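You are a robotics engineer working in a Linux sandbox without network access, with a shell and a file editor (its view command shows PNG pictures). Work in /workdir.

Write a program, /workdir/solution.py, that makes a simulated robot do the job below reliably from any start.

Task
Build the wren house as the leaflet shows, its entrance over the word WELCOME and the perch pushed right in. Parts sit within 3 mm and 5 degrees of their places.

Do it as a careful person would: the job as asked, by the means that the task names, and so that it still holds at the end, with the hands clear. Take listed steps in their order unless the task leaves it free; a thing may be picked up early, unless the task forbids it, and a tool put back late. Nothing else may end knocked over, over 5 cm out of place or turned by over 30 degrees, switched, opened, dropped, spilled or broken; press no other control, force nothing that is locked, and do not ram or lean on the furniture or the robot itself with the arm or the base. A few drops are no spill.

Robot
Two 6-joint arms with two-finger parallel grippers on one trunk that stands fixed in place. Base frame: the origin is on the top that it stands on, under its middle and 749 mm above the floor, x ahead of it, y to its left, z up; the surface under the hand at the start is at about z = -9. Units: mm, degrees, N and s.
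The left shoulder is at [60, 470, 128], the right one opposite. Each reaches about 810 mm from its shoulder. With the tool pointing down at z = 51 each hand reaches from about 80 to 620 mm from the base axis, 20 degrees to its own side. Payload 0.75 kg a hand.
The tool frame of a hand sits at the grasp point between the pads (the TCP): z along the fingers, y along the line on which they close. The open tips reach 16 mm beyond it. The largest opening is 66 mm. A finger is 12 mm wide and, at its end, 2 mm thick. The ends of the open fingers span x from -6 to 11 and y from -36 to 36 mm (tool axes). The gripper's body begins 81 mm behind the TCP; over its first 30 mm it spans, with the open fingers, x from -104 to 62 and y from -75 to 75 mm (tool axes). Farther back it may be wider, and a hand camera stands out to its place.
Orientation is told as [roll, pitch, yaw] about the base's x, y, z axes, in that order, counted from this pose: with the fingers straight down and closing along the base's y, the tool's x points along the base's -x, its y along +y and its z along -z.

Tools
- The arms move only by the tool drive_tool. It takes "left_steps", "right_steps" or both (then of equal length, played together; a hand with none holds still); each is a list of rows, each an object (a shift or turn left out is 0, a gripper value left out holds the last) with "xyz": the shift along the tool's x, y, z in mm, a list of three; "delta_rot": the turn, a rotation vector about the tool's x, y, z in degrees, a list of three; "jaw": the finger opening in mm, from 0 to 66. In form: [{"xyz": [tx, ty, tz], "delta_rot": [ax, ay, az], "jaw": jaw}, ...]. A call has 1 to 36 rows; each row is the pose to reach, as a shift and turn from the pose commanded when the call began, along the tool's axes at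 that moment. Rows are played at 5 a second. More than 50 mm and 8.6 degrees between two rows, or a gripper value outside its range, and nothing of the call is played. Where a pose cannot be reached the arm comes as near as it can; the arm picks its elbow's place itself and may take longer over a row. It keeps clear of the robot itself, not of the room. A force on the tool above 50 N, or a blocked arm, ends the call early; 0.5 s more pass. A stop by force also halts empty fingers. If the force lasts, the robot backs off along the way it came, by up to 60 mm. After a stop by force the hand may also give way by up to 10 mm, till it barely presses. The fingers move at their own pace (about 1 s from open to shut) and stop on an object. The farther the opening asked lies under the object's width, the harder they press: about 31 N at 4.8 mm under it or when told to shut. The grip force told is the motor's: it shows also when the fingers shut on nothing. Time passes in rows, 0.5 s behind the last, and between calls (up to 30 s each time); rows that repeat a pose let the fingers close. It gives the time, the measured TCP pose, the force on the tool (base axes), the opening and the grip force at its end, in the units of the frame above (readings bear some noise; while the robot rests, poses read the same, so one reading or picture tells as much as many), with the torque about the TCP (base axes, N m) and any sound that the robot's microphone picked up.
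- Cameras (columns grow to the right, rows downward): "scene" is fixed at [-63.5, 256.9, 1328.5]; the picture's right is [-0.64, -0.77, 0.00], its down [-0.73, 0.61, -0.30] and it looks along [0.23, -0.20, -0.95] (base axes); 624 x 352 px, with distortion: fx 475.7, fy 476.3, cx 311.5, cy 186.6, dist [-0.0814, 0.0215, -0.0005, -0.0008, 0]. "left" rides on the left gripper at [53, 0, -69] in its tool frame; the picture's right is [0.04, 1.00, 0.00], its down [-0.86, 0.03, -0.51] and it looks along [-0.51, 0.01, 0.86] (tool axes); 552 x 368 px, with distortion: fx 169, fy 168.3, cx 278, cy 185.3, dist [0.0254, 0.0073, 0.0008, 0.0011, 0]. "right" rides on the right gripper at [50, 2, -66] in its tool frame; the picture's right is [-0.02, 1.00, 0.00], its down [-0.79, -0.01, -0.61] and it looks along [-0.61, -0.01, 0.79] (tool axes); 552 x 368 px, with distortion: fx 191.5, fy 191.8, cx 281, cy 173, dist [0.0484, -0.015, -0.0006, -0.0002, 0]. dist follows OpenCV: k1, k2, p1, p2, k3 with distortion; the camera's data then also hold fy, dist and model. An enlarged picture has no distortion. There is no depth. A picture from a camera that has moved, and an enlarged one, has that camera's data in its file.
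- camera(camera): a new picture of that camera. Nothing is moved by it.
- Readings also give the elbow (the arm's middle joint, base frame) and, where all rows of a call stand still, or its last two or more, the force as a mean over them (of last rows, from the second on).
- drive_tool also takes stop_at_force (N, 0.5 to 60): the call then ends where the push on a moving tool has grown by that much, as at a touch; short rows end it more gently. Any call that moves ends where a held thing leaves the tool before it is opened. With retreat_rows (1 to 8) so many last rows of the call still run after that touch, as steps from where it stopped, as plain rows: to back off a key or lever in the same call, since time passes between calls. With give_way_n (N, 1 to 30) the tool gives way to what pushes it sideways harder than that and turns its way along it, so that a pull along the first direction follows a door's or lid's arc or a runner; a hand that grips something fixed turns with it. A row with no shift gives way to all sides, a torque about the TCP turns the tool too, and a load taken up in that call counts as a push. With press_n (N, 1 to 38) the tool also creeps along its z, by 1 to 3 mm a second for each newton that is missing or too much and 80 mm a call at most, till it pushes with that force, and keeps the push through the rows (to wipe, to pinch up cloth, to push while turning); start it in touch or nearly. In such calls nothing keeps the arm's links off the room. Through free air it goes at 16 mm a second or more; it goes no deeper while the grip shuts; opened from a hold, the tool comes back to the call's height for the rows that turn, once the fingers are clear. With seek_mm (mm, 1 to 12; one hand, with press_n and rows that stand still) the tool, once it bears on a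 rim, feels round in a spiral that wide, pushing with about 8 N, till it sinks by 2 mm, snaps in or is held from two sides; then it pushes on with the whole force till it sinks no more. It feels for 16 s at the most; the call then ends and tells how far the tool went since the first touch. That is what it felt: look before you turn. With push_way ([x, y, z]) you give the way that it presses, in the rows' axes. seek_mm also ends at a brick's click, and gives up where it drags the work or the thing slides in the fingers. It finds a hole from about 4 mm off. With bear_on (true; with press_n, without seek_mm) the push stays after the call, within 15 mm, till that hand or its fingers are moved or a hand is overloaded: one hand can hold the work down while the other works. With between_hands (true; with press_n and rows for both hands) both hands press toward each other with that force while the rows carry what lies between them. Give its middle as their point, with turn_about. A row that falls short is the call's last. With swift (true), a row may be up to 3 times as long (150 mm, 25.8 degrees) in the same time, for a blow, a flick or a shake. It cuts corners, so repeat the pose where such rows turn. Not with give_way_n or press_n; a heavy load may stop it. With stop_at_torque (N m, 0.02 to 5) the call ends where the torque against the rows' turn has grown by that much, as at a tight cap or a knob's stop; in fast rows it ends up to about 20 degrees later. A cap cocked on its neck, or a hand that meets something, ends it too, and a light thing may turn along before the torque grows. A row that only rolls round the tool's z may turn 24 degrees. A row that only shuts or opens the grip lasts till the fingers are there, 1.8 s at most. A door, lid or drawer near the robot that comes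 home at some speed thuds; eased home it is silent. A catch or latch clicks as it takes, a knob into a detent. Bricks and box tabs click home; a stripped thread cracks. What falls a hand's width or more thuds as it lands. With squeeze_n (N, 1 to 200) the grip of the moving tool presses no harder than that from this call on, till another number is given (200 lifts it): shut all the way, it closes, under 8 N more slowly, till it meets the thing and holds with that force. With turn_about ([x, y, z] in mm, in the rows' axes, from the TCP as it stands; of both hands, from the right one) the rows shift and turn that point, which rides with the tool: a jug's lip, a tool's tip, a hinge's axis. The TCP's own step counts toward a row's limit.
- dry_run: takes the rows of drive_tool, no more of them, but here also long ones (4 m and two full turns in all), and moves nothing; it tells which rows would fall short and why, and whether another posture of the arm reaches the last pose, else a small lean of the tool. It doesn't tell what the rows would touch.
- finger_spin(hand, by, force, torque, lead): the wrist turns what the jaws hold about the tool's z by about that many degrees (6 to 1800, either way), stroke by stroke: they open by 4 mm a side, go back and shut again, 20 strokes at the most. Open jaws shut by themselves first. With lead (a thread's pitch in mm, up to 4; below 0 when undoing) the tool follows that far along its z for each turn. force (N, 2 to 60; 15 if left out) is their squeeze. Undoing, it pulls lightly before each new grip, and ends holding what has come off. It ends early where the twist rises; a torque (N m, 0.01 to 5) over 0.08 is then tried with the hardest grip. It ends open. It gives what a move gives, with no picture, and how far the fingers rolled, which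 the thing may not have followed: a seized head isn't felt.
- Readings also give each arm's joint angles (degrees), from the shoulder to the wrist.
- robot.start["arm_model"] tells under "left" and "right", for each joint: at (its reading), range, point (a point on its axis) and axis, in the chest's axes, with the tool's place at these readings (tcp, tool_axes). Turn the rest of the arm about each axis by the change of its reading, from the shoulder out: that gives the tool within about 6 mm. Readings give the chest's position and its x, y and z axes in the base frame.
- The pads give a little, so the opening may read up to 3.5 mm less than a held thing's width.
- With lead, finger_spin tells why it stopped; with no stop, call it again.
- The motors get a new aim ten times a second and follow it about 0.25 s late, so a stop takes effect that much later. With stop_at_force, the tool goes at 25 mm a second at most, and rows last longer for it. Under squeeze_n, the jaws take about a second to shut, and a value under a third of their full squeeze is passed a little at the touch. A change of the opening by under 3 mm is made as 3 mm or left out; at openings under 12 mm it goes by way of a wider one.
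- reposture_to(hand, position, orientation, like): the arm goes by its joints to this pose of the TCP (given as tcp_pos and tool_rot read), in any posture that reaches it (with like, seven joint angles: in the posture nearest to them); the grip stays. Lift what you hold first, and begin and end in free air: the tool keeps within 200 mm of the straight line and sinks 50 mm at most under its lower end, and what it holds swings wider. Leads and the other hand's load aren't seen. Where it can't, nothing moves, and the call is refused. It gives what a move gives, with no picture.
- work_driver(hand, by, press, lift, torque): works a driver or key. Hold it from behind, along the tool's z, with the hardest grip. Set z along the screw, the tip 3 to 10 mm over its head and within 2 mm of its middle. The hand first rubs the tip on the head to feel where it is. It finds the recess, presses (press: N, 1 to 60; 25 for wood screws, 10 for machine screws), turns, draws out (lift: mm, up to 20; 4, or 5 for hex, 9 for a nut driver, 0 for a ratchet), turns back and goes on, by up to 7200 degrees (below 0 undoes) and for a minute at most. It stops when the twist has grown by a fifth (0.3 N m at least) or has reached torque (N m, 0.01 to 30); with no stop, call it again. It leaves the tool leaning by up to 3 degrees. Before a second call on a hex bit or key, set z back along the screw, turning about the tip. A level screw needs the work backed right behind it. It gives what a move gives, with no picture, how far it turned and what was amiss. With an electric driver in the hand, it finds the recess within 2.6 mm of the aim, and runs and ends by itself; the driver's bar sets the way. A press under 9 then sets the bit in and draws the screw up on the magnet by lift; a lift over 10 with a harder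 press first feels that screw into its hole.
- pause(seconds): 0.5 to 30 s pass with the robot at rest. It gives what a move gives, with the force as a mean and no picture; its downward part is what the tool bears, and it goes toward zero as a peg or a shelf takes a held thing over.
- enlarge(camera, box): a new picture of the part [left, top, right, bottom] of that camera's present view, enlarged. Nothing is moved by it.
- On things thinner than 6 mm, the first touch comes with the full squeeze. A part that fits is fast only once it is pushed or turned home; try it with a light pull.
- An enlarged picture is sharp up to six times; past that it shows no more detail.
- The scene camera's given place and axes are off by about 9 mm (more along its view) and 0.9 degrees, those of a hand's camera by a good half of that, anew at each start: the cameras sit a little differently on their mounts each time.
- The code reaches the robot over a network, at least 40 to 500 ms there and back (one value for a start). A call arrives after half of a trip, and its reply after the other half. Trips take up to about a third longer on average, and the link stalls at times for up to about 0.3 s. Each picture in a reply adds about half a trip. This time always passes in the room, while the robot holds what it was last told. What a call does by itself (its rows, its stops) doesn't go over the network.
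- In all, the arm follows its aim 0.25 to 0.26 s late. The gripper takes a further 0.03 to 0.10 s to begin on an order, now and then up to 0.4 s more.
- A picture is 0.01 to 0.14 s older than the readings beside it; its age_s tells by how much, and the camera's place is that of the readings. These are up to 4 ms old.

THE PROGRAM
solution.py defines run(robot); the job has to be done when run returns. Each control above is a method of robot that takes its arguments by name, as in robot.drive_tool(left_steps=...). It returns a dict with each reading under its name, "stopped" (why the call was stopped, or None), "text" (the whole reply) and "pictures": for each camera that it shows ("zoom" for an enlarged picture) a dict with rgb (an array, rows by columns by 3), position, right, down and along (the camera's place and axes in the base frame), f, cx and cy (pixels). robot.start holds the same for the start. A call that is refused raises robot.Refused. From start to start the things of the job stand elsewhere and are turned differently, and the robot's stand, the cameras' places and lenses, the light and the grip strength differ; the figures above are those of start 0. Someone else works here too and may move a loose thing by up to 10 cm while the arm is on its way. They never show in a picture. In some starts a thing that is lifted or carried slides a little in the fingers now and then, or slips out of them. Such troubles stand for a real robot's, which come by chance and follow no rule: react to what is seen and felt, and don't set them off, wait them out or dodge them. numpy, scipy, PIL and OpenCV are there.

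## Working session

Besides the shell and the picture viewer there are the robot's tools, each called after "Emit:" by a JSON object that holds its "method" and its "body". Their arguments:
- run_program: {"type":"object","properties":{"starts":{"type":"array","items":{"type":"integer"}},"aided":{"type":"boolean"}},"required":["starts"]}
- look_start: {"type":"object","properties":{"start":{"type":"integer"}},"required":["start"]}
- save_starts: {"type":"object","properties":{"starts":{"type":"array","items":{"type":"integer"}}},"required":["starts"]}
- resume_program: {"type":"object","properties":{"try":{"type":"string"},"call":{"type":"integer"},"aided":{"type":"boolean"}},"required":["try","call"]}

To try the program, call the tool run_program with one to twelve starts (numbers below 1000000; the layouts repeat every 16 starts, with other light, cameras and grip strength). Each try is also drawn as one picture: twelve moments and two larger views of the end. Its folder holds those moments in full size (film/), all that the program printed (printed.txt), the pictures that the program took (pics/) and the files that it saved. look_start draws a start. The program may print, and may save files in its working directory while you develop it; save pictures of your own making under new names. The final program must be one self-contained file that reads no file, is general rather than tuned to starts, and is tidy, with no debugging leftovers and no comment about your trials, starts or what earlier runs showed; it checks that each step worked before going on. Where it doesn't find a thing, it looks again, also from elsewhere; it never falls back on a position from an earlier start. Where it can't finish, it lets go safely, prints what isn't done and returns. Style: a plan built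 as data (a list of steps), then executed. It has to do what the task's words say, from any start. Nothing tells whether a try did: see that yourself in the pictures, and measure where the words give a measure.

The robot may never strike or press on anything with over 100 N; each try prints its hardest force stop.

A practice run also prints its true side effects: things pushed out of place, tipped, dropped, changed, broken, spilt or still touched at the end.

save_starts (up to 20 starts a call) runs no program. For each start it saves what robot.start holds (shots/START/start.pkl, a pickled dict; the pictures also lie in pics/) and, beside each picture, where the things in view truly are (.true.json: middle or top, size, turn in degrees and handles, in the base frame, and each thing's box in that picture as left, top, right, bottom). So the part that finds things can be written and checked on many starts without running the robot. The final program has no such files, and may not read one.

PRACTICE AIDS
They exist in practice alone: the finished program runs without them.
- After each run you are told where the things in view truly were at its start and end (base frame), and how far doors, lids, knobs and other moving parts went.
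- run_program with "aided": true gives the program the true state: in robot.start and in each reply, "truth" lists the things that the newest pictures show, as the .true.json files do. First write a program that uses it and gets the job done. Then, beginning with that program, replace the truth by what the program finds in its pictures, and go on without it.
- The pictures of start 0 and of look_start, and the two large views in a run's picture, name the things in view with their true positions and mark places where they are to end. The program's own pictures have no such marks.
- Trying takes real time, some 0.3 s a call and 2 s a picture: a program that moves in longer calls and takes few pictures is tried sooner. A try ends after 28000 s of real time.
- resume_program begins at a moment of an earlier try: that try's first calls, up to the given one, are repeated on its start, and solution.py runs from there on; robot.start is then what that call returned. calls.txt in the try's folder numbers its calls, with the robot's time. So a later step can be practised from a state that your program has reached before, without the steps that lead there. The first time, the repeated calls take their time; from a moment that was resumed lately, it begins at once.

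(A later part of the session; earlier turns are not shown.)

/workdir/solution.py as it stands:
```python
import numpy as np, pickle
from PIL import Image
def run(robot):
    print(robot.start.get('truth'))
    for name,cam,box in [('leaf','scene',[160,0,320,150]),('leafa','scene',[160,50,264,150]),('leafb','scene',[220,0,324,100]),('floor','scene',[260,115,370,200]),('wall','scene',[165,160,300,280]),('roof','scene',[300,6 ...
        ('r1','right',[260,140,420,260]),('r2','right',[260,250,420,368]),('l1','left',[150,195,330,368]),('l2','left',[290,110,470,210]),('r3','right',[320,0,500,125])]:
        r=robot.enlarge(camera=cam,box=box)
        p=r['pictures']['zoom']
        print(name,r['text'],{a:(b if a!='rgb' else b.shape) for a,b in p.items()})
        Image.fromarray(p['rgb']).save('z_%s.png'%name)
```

Emit:
{"method": "run_program", "body": {"starts": [0], "aided": true}}

```text
start 0: the program ran to its end; ended at 3 s after 11 calls; force stops 0; side effects: none; picture: runs/003_start0/film.png
truly, at the start (base frame, mm): wren house floor middle [334.0, -75.0, 7.0], turned -94.0 degrees; entrance gable middle [370.0, 228.0, 61.0], turned 87.0 degrees; plain gable middle [406.0, 223.0, 61.0], turned -96.0 degrees; side board middle [303.0, 295.0, 19.0], turned 87.0 degrees; side board middle [296.0, 167.0, 19.0], turned 87.0 degrees; side board middle [243.0, 298.0, 19.0], turned -93.0 degrees; side board middle [236.0, 170.0, 19.0], turned -93.0 degrees; roof slat middle [389.0, -192.0, 12.0], turned 88.0 degrees; roof slat middle [375.0, -273.0, 12.0], turned 88.0 degrees; roof slat middle [372.0, -334.0, 12.0], turned 88.0 degrees; roof slat middle [366.0, -417.0, 12.0], turned 70.0 degrees; ridge beam middle [200.0, -263.0, 20.0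], turned 88.0 degrees; chimney pot middle [254.0, -260.0, 17.0], turned -41.0 degrees; perch middle [221.0, -359.0, 5.0], turned 104.0 degrees; roof rack middle [315.0, -301.0, -1.0], turned -92.0 degrees; wall rack middle [335.0, 229.0, 1.0], turned -93.0 degrees
truly, at the end (base frame, mm): wren house floor middle [334.0, -75.0, 7.0], turned -94.0 degrees; entrance gable middle [370.0, 228.0, 61.0], turned 87.0 degrees; plain gable middle [406.0, 223.0, 61.0], turned -96.0 degrees; side board middle [303.0, 295.0, 19.0], turned 87.0 degrees; side board middle [296.0, 167.0, 19.0], turned 87.0 degrees; side board middle [243.0, 298.0, 19.0], turned -93.0 degrees; side board middle [236.0, 170.0, 19.0], turned -93.0 degrees; roof slat middle [389.0, -192.0, 12.0], turned 88.0 degrees; roof slat middle [375.0, -273.0, 12.0], turned 88.0 degrees; roof slat middle [372.0, -334.0, 12.0], turned 88.0 degrees; roof slat middle [366.0, -417.0, 12.0], turned 70.0 degrees; ridge beam middle [200.0, -263.0, 20.0], turned 88.0 degrees; chimney pot middle [254.0, -260.0, 17.0], turned -41.0 degrees; perch middle [221.0, -359.0, 5.0], turned 104.0 degrees; roof rack middle [315.0, -301.0, -1.0], turned -92.0 degrees; wall rack middle [335.0, 229.0, 1.0], turned -93.0 degrees
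cx': 448.8, 'cy': 646.7, 'age_s': 0.118, 'rgb': (350, 624, 3)}
floor 4.11 times; it has an f, cx and cy of its own {'position': array([ -63.5,  256.9, 1328.5]), 'right': array([-0.6431, -0.7658,  0.    ]), 'down': array([-0.7297,  0.6128, -0.3033]), 'along': array([ 0.2323, -0.1951, -0.9529]), 'f': 1957.4, 'cx': 297.3, 'cy': 294.9, 'age_s': 0.098, 'rgb': (350, 624, 3)}
wall 2.89 times; it has an f, cx and cy of its own {'position': array([ -63.5,  256.9, 1328.5]), 'right': array([-0.6431, -0.7658,  0.    ]), 'down': array([-0.7297,  0.6128, -0.3033]), 'along': array([ 0.2323, -0.1951, -0.9529]), 'f': 1376.4, 'cx': 542.6, 'cy': 77.3, 'age_s': 0.097, 'rgb': (350, 624, 3)}
roof 3.02 times; it has an f, cx and cy of its own {'position': array([ -63.5,  256.9, 1328.5]), 'right': array([-0.6431, -0.7658,  0.    ]), 'down': array([-0.7297,  0.6128, -0.3033]), 'along': array([ 0.2323, -0.1951, -0.9529]), 'f': 1434.3, 'cx': 141.1, 'cy': 369.9, 'age_s': 0.097, 'rgb': (350, 624, 3)}
r1 3.13 times; it has an f, cx and cy of its own {'position': array([ 311. , -208. ,  271.3]), 'right': array([ 0.0129,  0.9998, -0.0145]), 'down': array([ 0.7994, -0.0017,  0.6008]), 'along': array([ 0.6007, -0.0193, -0.7993]), 'f': 599.3, 'cx': 95.5, 'cy': 102.7, 'age_s': 0.127, 'rgb': (372, 552, 3)}
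r2 3.28 times; it has an f, cx and cy of its own {'position': array([ 311. , -208. ,  271.3]), 'right': array([ 0.0129,  0.9998, -0.0145]), 'down': array([ 0.7994, -0.0017,  0.6008]), 'along': array([ 0.6007, -0.0193, -0.7993]), 'f': 627.3, 'cx': 87.8, 'cy': -246.3, 'age_s': 0.103, 'rgb': (372, 552, 3)}
l1 2.23 times; it has an f, cx and cy of its own {'position': array([283.4, 105.2, 272.4]), 'right': array([-0.0306,  0.9995,  0.0081]), 'down': array([0.8652, 0.0224, 0.5011]), 'along': array([ 0.5006,  0.0224, -0.8654]), 'f': 377.3, 'cx': 358.9, 'cy': -21.4, 'age_s': 0.119, 'rgb': (372, 552, 3)}
l2 3.21 times; it has an f, cx and cy of its own {'position': array([283.4, 105.2, 272.4]), 'right': array([-0.0306,  0.9995,  0.0081]), 'down': array([0.8652, 0.0224, 0.5011]), 'along': array([ 0.5006,  0.0224, -0.8654]), 'f': 542.9, 'cx': -38.4, 'cy': 267.1, 'age_s': 0.099, 'rgb': (372, 552, 3)}
r3 3.06 times; it has an f, cx and cy of its own {'position': array([ 311. , -208. ,  271.3]), 'right': array([ 0.0129,  0.9998, -0.0145]), 'down': array([ 0.7994, -0.0017,  0.6008]), 'along': array([ 0.6007, -0.0193, -0.7993]), 'f': 586.8, 'cx': -105.7, 'cy': 513.5, 'age_s': 0.112, 'rgb': (372, 552, 3)}
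```

```bash
cd /workdir; ls -R runs/003_start0; head -c 1500 runs/003_start0/printed.txt; cat > mont.py <<'EOF'
import sys
from PIL import Image
def mont(files,out,cols=2,scale=1.0):
    ims=[Image.open(f).convert('RGB') if isinstance(f,str) else Image.fromarray(f) for f in files]
    if scale!=1: ims=[i.resize((int(i.width*scale),int(i.height*scale)),Image.LANCZOS) for i in ims]
    w=max(i.width for i in ims);h=max(i.height for i in ims)
    rows=(len(ims)+cols-1)//cols
    M=Image.new('RGB',(w*cols,h*rows))
    for k,i in enumerate(ims): M.paste(i,((k%cols)*w,(k//cols)*h))
    M.save(out)
if __name__=='__main__':
    mont(sys.argv[4:],sys.argv[1],int(sys.argv[2]),float(sys.argv[3]))
EOF
cd runs/003_start0; python3 ../../mont.py /tmp/m.png 2 1.5 z_leafa.png z_leafb.png z_floor.png z_roof.png
```

```text
runs/003_start0:
calls.txt
film
film.png
pics
printed.txt
solution.py
z_floor.png
z_l1.png
z_l2.png
z_leaf.png
z_leafa.png
z_leafb.png
z_r1.png
z_r2.png
z_r3.png
z_roof.png
z_wall.png

runs/003_start0/film:
00_0s.png
01_0s.png
02_0s.png
03_0s.png
04_0s.png
05_0s.png
06_3s.png
07_3s.png
08_3s.png
09_3s.png
10_3s.png
11_3s.png

runs/003_start0/pics:
000_left.json
000_left.png
000_right.json
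000_right.png
000_scene.json
000_scene.png
001_zoom.json
001_zoom.png
002_zoom.json
002_zoom.png
003_zoom.json
003_zoom.png
004_zoom.json
004_zoom.png
005_zoom.json
005_zoom.png
006_zoom.json
006_zoom.png
007_zoom.json
007_zoom.png
008_zoom.json
008_zoom.png
009_zoom.json
009_zoom.png
010_zoom.json
010_zoom.png
011_zoom.json
011_zoom.png
[{'name': 'wren house floor', 'centre': [334.0, -75.0, 7.0], 'size': [161.0, 181.0, 32.0], 'yaw': -94.0, 'tilt': 0, 'foot_top_z': [-9.0, 23.0]}, {'name': 'entrance gable', 'centre': [370.0, 228.0, 61.0], 'size': [137.0, 16.0, 124.0], 'yaw': 87.0, 'tilt': 0, 'foot_top_z': [-1.0, 122.0]}, {'name': 'plain gable', 'centre': [406.0, 223.0, 61.0], 'size': [137.0, 16.0, 124.0], 'yaw': -96.0, 'tilt': 0, 'foot_top_z': [-1.0, 122.0]}, {'name': 'side board', 'centre': [303.0, 295.0, 19.0], 'size': [106.0, 10.0, 40.0], 'yaw': 87.0, 'tilt': 0, 'foot_top_z': [-1.0, 39.0]}, {'name': 'side board', 'centre': [296.0, 167.0, 19.0], 'size': [106.0, 10.0, 40.0], 'yaw': 87.0, 'tilt': 0, 'foot_top_z': [-1.0, 39.0]}, {'name': 'side board', 'centre': [243.0, 298.0, 19.0], 'size': [106.0, 10.0, 40.0], 'yaw': -93.0, 'tilt': 0, 'foot_top_z': [-1.0, 39.0]}, {'name': 'side board', 'centre': [236.0, 170.0, 19.0], 'size': [106.0, 10.0, 40.0], 'yaw': -93.0, 'tilt': 0, 'foot_top_z': [-1.0, 39.0]}, {'name': 'roof slat', 'centre': [389.0, -192.0, 12.0], 'size': [40.0, 161.0, 9.0], 'yaw': 88.0, 'tilt': 0, 'foot_top_z': [7.0, 16.0]}, {'name': 'roof slat', 'centre': [375.0, -273.0, 12.0], 'size': [40.0, 161.0, 9.0], 'yaw': 88.0, 'tilt': 0, 'foot_top_z': [7.0, 16.0]}, {'name': 'roof slat', 'centre': [372.0, -334.0, 12.0], 'size': [40.0, 161.0, 9.0], 'yaw': 88.0, 'tilt': 0, 'foot_top_z': [7.0, 16.0]}, {'name': 'roof slat', 'centre': [366.0, -417.0, 12.0], 'size': [40.0, 161.0,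 9.0], 'yaw': 70.0, 'tilt': 0, 'foot_top
```

View /tmp/m.png

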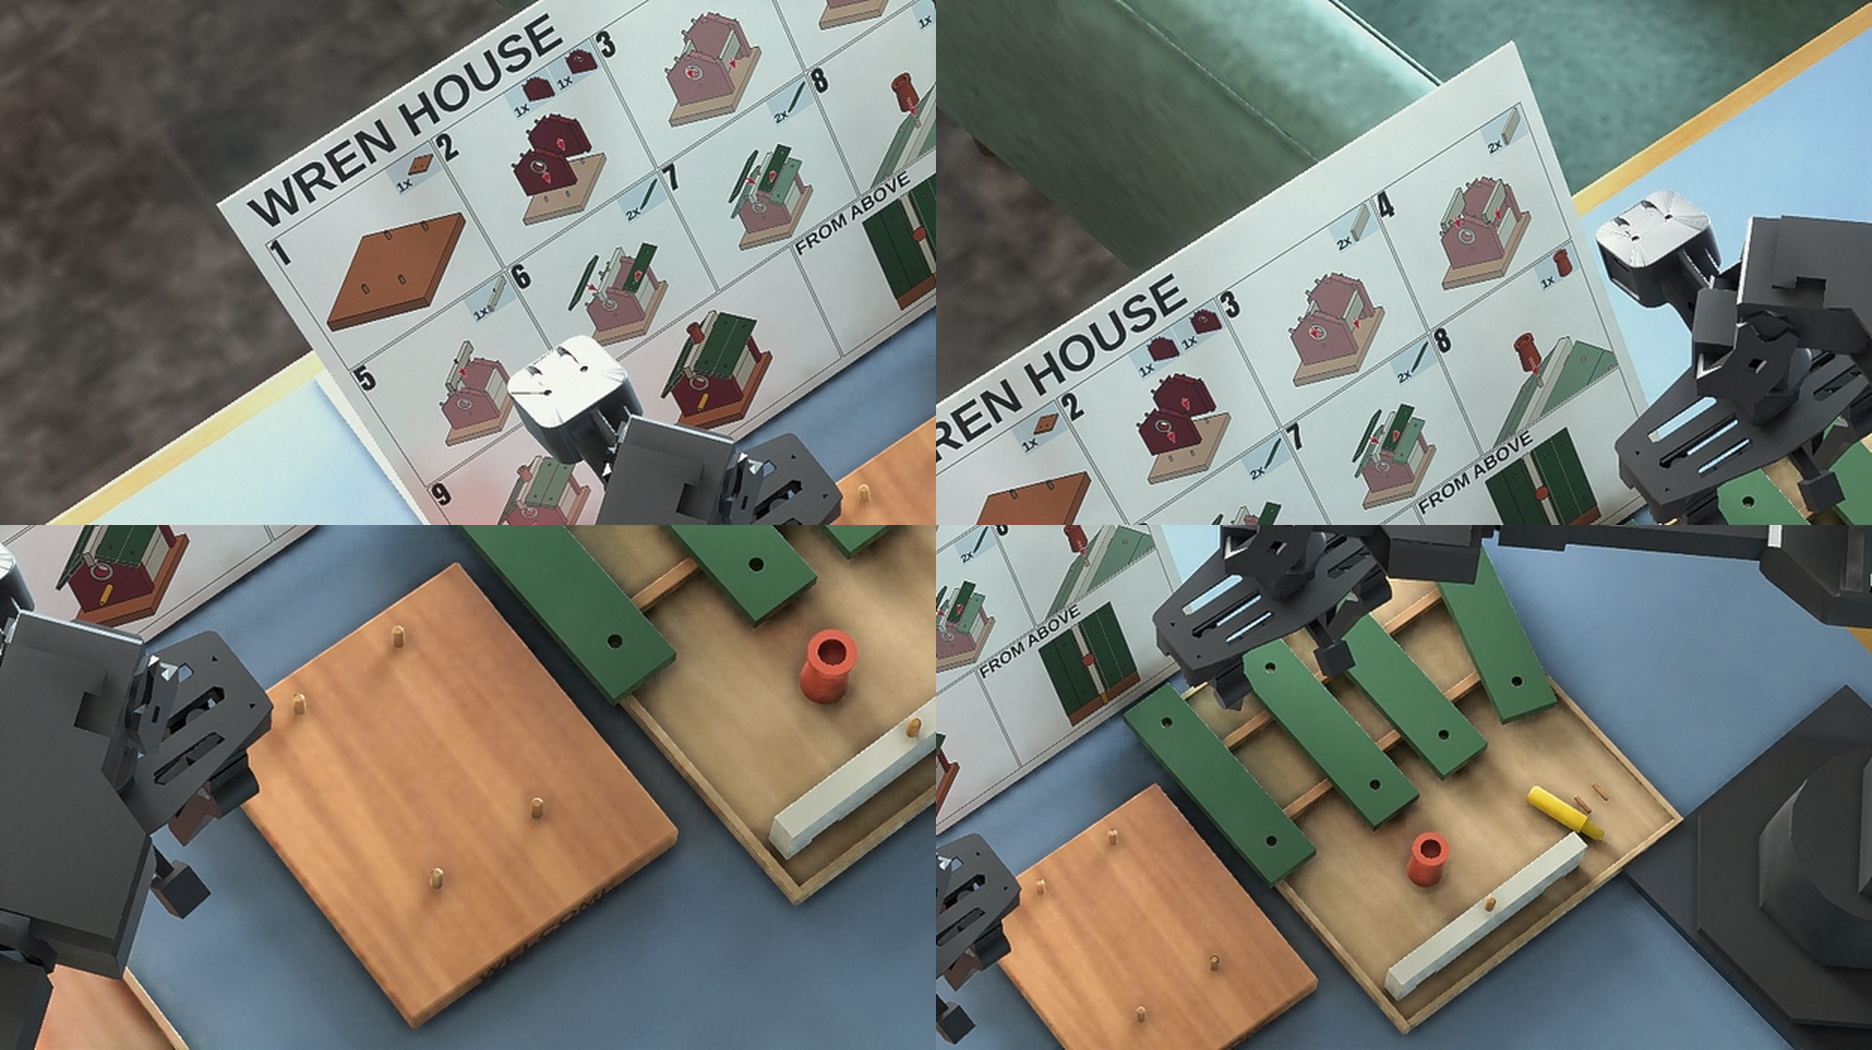

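View /workdir/runs/003_start0/film.png

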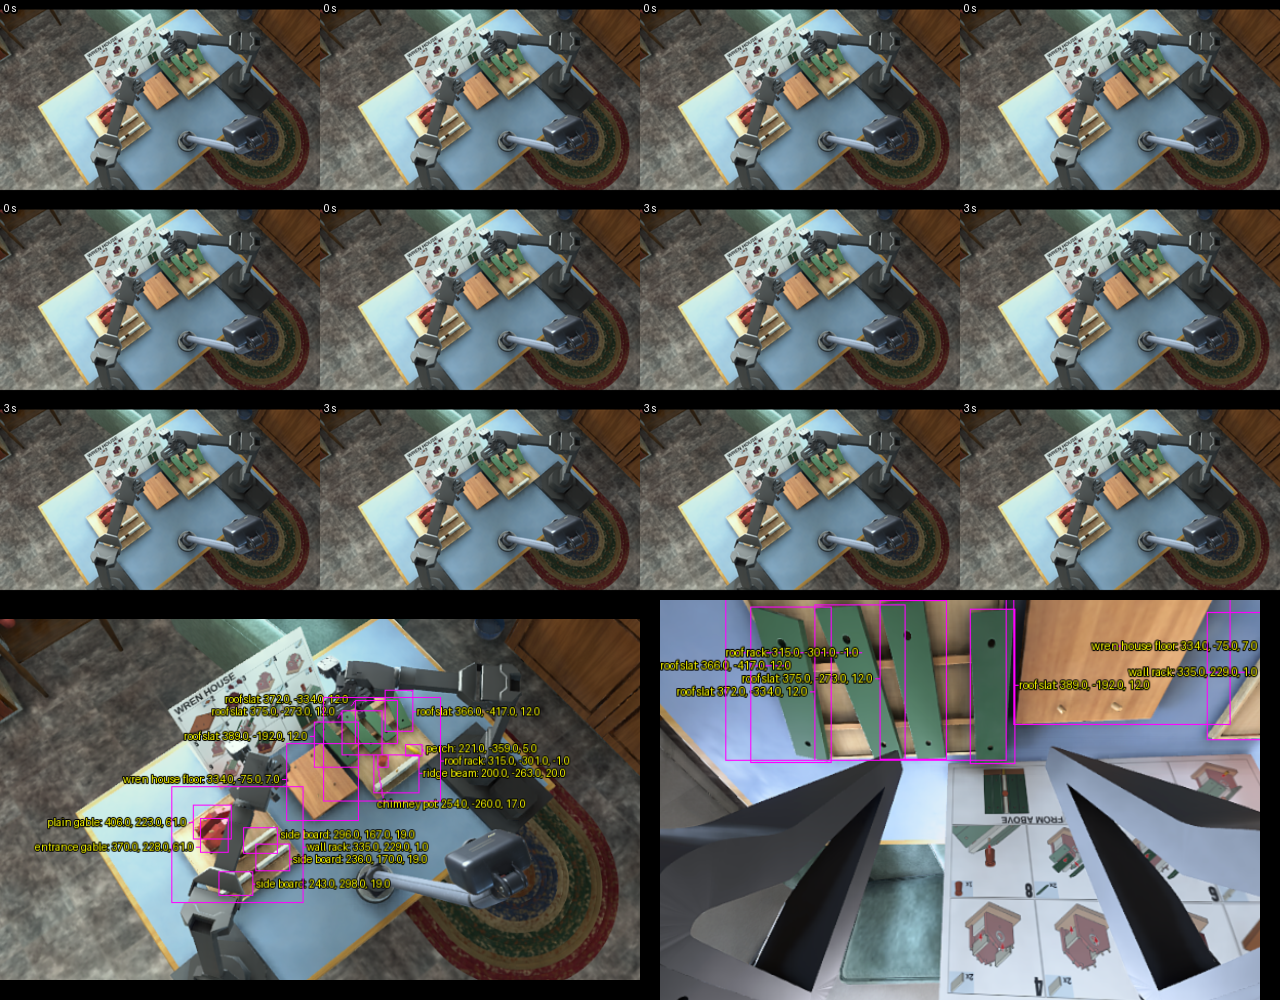

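```bash
cd /workdir; cat > lib0.py <<'EOF'
import numpy as np, pickle, time
from PIL import Image
from scipy.spatial.transform import Rotation as Rot
R0=np.diag([-1.,1,-1])
def rpy(r): return Rot.from_euler('xyz',r,degrees=True).as_matrix()@R0
def torpy(R): return Rot.from_matrix(R@R0).as_euler('xyz',degrees=True)
class Arm:
    def __init__(s,robot,side):
        s.robot=robot;s.side=side;s.upd(robot.start);s.cp=s.p.copy();s.cR=s.R.copy()
    def upd(s,r):
        s.r=r;s.p=np.array(r[s.side+'_tcp_pos']);s.R=rpy(r[s.side+'_tool_rot'])
    def go(s,p,R,jaw=None,step=30,hold=1,**kw):
        p=np.array(p,float)
        d=s.cR.T@(p-s.cp);w=Rot.from_matrix(s.cR.T@R).as_rotvec(degrees=True)
        n=int(max(1,np.ceil(np.linalg.norm(d)/step),np.ceil(np.linalg.norm(w)/8)))
        rows=[dict(xyz=list(d*(k+1)/n),delta_rot=list(w*(k+1)/n)) for k in range(n)]
        rows+=[dict(rows[-1])]*hold
        if jaw is not None:
            for r in rows:r['jaw']=jaw
        r=s.robot.drive_tool(**{s.side+'_steps':rows},**kw)
        s.cp=p;s.cR=R;s.upd(r)
        print(s.side,'cmd',p.round(1),torpy(R).round(1),'got',s.p,r[s.side+'_tool_rot'],'F',r[s.side+'_force'],'q',r[s.side+'_joint angles'],r['stopped'],r['t'])
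        return r
LOG=[]
def shot(robot,name,cam,box=None):
    if box is None:
        r=robot.camera(camera=cam);p=r['pictures'][cam]
    else:
        r=robot.enlarge(camera=cam,box=box);p=r['pictures']['zoom']
    Image.fromarray(p['rgb']).save('z_%s.png'%name)
    pickle.dump(r,open('z_%s.pkl'%name,'wb'))
    return r
EOF
cat lib0.py > solution.py; cat >> solution.py <<'EOF'
def run(robot):
    L=Arm(robot,'left');Rr=Arm(robot,'right')
    r=L.go([300,330,300],rpy([0,0,0]))
    print(r['text']);print(r.keys());print(r['pictures'].keys())
    r=Rr.go([400,-100,200],rpy([0,-25,0]))
    r=shot(robot,'leaf','right');print(r['text'],r.keys())
    for i in range(4):
        for j in range(3):
            shot(robot,'leaf%d%d'%(i,j),'right',[100+i*85,20+j*70,100+i*85+135,20+j*70+90])
    r=Rr.go([250,-500,250],rpy([0,0,0]))
    r=L.go([250,500,250],rpy([0,0,0]))
    shot(robot,'scene','scene')
    shot(robot,'wall','scene',[165,160,300,280])
    shot(robot,'gab','scene',[165,170,269,229])
    for k,b in enumerate([[165,70,269,129],[200,40,304,99],[185,100,289,159],[230,70,334,129],[230,15,334,74]]):
        shot(robot,'sl%d'%k,'scene',b)
EOF
```

```text
(no output)
```

Emit:
{"method": "run_program", "body": {"starts": [0], "aided": true}}

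```text
start 0: the program ran to its end; ended at 17 s after 25 calls; force stops 0; side effects: none; picture: runs/004_start0/film.png
truly, at the start (base frame, mm): wren house floor middle [334.0, -75.0, 7.0], turned -94.0 degrees; entrance gable middle [370.0, 228.0, 61.0], turned 87.0 degrees; plain gable middle [406.0, 223.0, 61.0], turned -96.0 degrees; side board middle [303.0, 295.0, 19.0], turned 87.0 degrees; side board middle [296.0, 167.0, 19.0], turned 87.0 degrees; side board middle [243.0, 298.0, 19.0], turned -93.0 degrees; side board middle [236.0, 170.0, 19.0], turned -93.0 degrees; roof slat middle [389.0, -192.0, 12.0], turned 88.0 degrees; roof slat middle [375.0, -273.0, 12.0], turned 88.0 degrees; roof slat middle [372.0, -334.0, 12.0], turned 88.0 degrees; roof slat middle [366.0, -417.0, 12.0], turned 70.0 degrees; ridge beam middle [200.0, -263.0, 20.0], turned 88.0 degrees; chimney pot middle [254.0, -260.0, 17.0], turned -41.0 degrees; perch middle [221.0, -359.0, 5.0], turned 104.0 degrees; roof rack middle [315.0, -301.0, -1.0], turned -92.0 degrees; wall rack middle [335.0, 229.0, 1.0], turned -93.0 degrees
truly, at the end (base frame, mm): wren house floor middle [334.0, -75.0, 7.0], turned -94.0 degrees; entrance gable middle [370.0, 228.0, 61.0], turned 87.0 degrees; plain gable middle [406.0, 223.0, 61.0], turned -96.0 degrees; side board middle [303.0, 295.0, 19.0], turned 87.0 degrees; side board middle [296.0, 167.0, 19.0], turned 87.0 degrees; side board middle [243.0, 298.0, 19.0], turned -93.0 degrees; side board middle [236.0, 170.0, 19.0], turned -93.0 degrees; roof slat middle [389.0, -192.0, 12.0], turned 88.0 degrees; roof slat middle [375.0, -273.0, 12.0], turned 88.0 degrees; roof slat middle [372.0, -334.0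, 12.0], turned 88.0 degrees; roof slat middle [366.0, -417.0, 12.0], turned 70.0 degrees; ridge beam middle [200.0, -263.0, 20.0], turned 88.0 degrees; chimney pot middle [254.0, -260.0, 17.0], turned -41.0 degrees; perch middle [221.0, -359.0, 5.0], turned 104.0 degrees; roof rack middle [315.0, -301.0, -1.0], turned -92.0 degrees; wall rack middle [335.0, 229.0, 1.0], turned -93.0 degrees
left cmd [300. 330. 300.] [0. 0. 0.] got [299.8 329.  297.5] [-0.2, 0.0, 0.0] F [7.8, -4.5, 6.4] q [30.3, -14.0, 0.0, 91.7, 0.2, 102.3, 30.3] None 2.6
t: 2.6
left_tcp_pos: [299.8, 329.0, 297.5]
left_tool_rot: [-0.2, 0.0, 0.0]
left_force: [7.8, -4.5, 6.4]
left_ft_torque: [0.12, -0.07, 0.05]
left_gripper_width: 66.0
left_finger_force: 0.1
left_joint angles: [30.3, -14.0, 0.0, 91.7, 0.2, 102.3, 30.3]
left_elbow: [47.0, 478.1, 434.1]
right_tcp_pos: [360.2, -209.6, 204.6]
right_tool_rot: [-0.6, 0.6, 0.3]
right_force: [-2.5, -1.8, -1.6]
right_ft_torque: [0.08, -0.26, 0.01]
right_gripper_width: 66.0
right_finger_force: 0.1
right_joint angles: [41.0, 8.0, 0.0, 84.4, 0.0, 88.5, 40.6]
right_elbow: [136.1, -403.8, 417.0]
left joints allow a turn about the tool's z of: [200.0, -140.0]
chest position: [-0.0, 0.1, 128.0]
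chest axes: [[1.0, 0.0, 0.0], [0.0, 1.0, 0.0], [0.0, 0.0, 1.0]]
dict_keys(['stopped', 'text', 't', 'left_tcp_pos', 'left_tool_rot', 'left_force', 'left_ft_torque', 'left_gripper_width', 'left_finger_force', 'left_joint angles', 'left_elbow', 'right_tcp_pos', 'right_tool_rot', 'right_force', 'right_ft_torque', 'right_gripper_width', 'right_finger_force', 'right_joint angles', 'right_elbow', "left joints allow a turn about the tool's z of", 'chest position', 'chest axes', 'truth', 'pictures'])
dict_keys([])
right cmd [ 400. -100.  200.] [  0. -25.   0.] got [ 396.1 -102.6  199.4] [-0.4, -24.8, 0.1] F [-5.6, -8.1, -2.7] q [55.6, 17.5, 0.0, 75.4, -21.3, 73.9, 59.1] None 4.3
taken dict_keys(['stopped', 'text', 'taken', 'truth', 'pictures'])
right cmd [ 250. -500.  250.] [0. 0. 0.] got [ 249.2 -500.6  248.4] [0.7, 0.1, -0.1] F [4.1, 0.2, -1.7] q [-9.9, -31.5, 0.0, 115.1, 0.6, 96.6, -9.8] None 12.1
left cmd [250. 500. 250.] [0. 0. 0.] got [249.8 500.6 249.7] [-0.8, 0.0, 0.0] F [6.6, 0.8, 5.7] q [-10.0, -31.3, 0.0, 114.8, 0.8, 96.8, -9.9] None 14.4
```

```bash
cd /workdir/runs/004_start0; python3 - <<'EOF'
import sys; sys.path.insert(0,'/workdir')
import pickle,numpy as np,cv2
from PIL import Image
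from mont import mont
ims=[np.array(Image.open('z_leaf%d%d.png'%(i,j)))[::-1,::-1] for j in (2,1,0) for i in (3,2,1,0)]
mont(ims,'/tmp/m.png',4,0.85)
mont(['z_leaf.png','z_scene.png','z_wall.png','z_gab.png','z_sl0.png','z_sl2.png'],'/tmp/m2.png',2,1.4)
EOF
```

```text
(no output)
```

View /tmp/m.png

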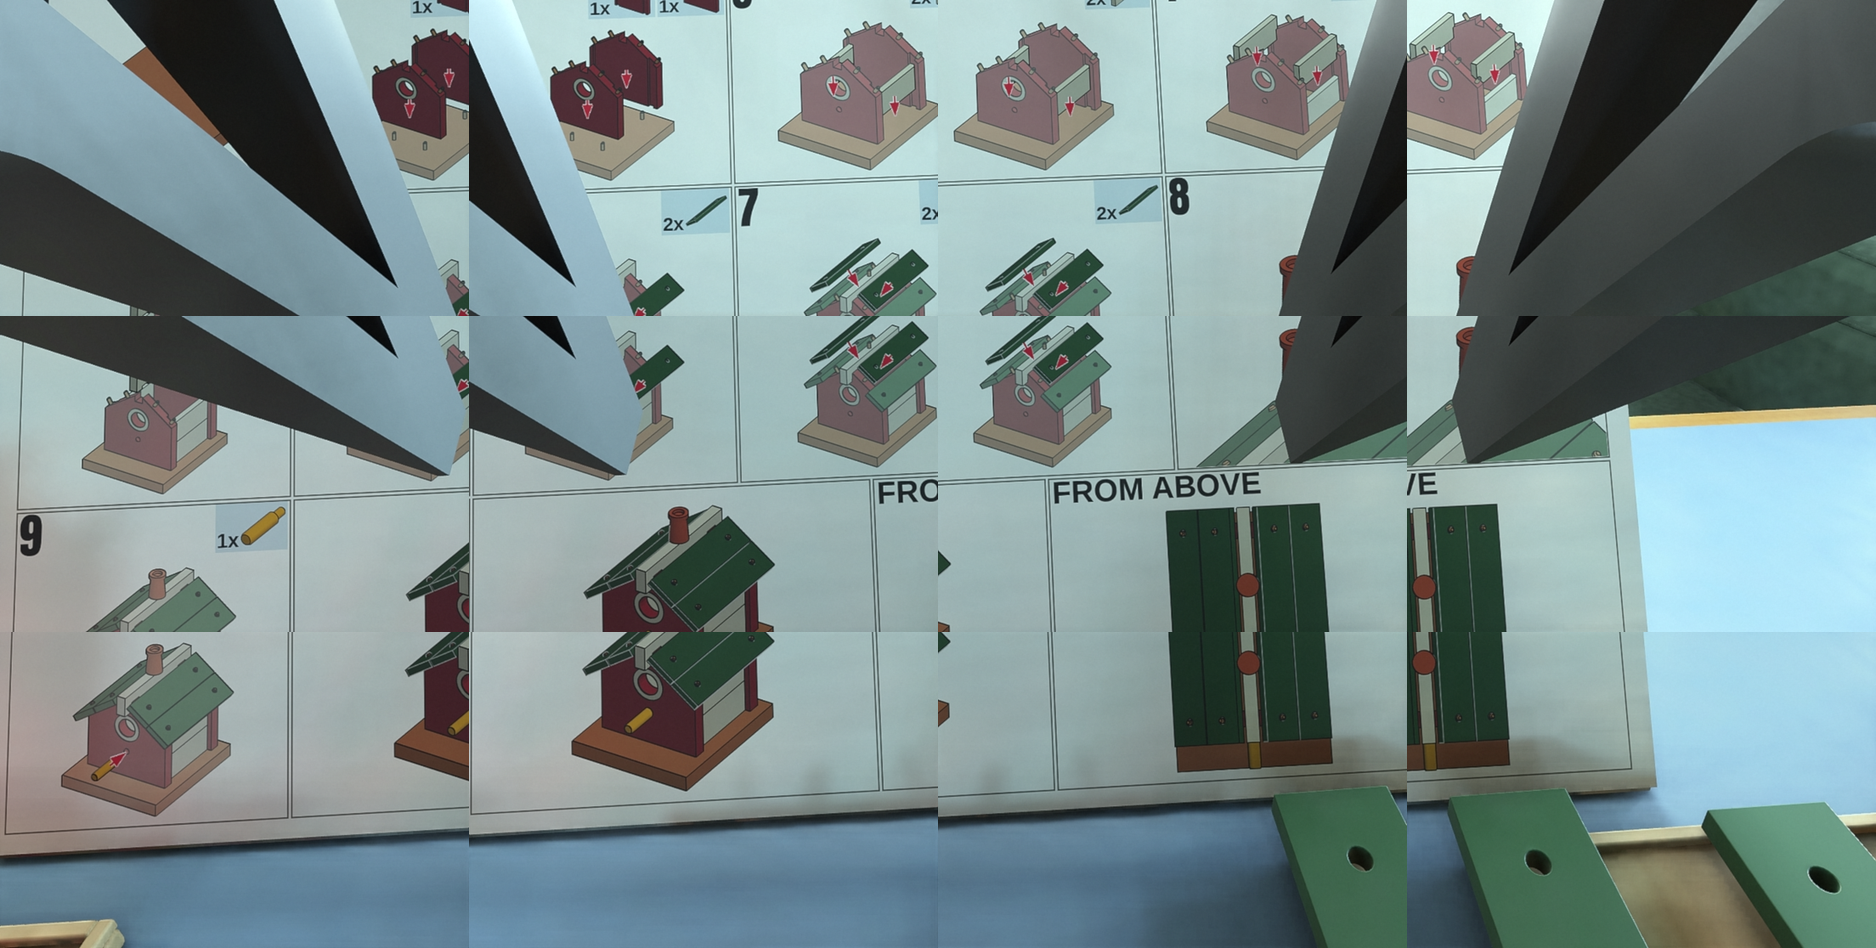

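View /tmp/m2.png

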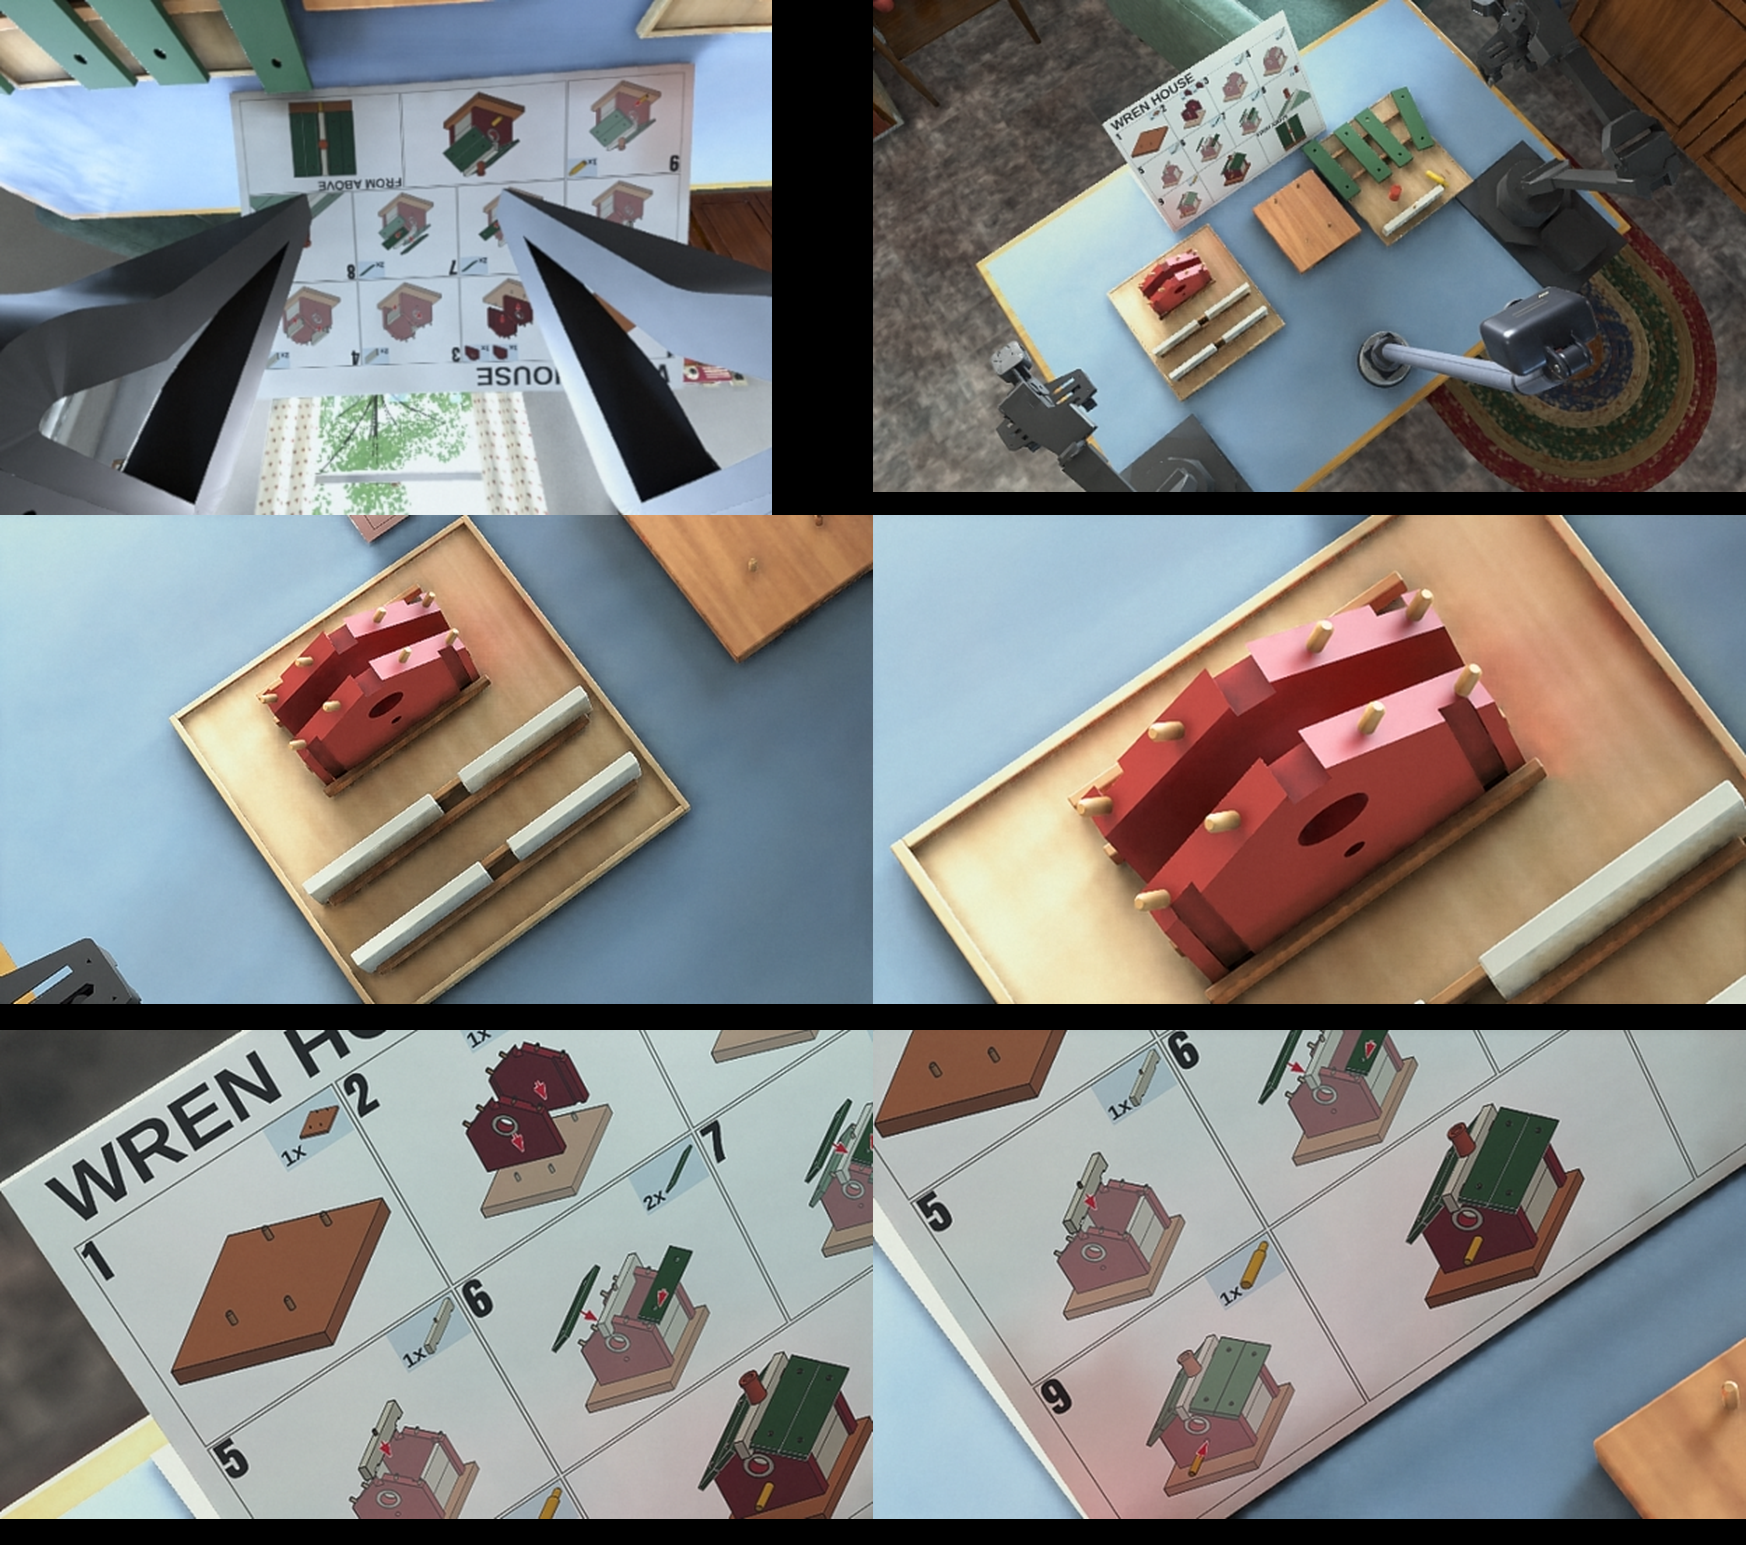

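```bash
cd /workdir; cat lib0.py > solution.py; cat >> solution.py <<'EOF'
def run(robot):
    import os,platform
    t0=time.time()
    print(os.cpu_count(),platform.node(),os.getcwd())
    L=Arm(robot,'left');Rr=Arm(robot,'right')
    r=Rr.go([250,-520,280],rpy([0,0,0]))
    r=L.go([250,520,280],rpy([0,0,0]))
    print('moves',time.time()-t0)
    r=shot(robot,'scene','scene')
    c=r['pictures']['scene']
    def pr(P):
        d=np.array(P)-c['position'];z=d@c['along']
        return np.array([c['cx']+c['f']*(d@c['right'])/z,c['cy']+c['f']*(d@c['down'])/z])
    for k,P in enumerate([[350,260,0],[350,0,0],[330,-270,0],[590,0,125]]):
        u,v=pr(P);u=np.clip(u,104,520);v=np.clip(v,59,352-59)
        shot(robot,'s%d'%k,'scene',[int(u-104),int(v-59),int(u+104),int(v+59)])
    print('pics',time.time()-t0)
    t0=time.time();a=np.random.rand(1000,1000)
    for i in range(50): b=np.sin(a)
    print('cpu',time.time()-t0)
EOF
```

```text
(no output)
```

Emit:
{"method": "save_starts", "body": {"starts": [16,17,25,41,1009]}}

```text
shots/16: start.pkl, pics/000_scene.true.json, pics/000_right.true.json, pics/000_left.true.json
shots/17: start.pkl, pics/000_scene.true.json, pics/000_right.true.json, pics/000_left.true.json
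shots/25: start.pkl, pics/000_scene.true.json, pics/000_right.true.json, pics/000_left.true.json
shots/41: start.pkl, pics/000_scene.true.json, pics/000_right.true.json, pics/000_left.true.json
shots/1009: start.pkl, pics/000_scene.true.json, pics/000_right.true.json, pics/000_left.true.json
```

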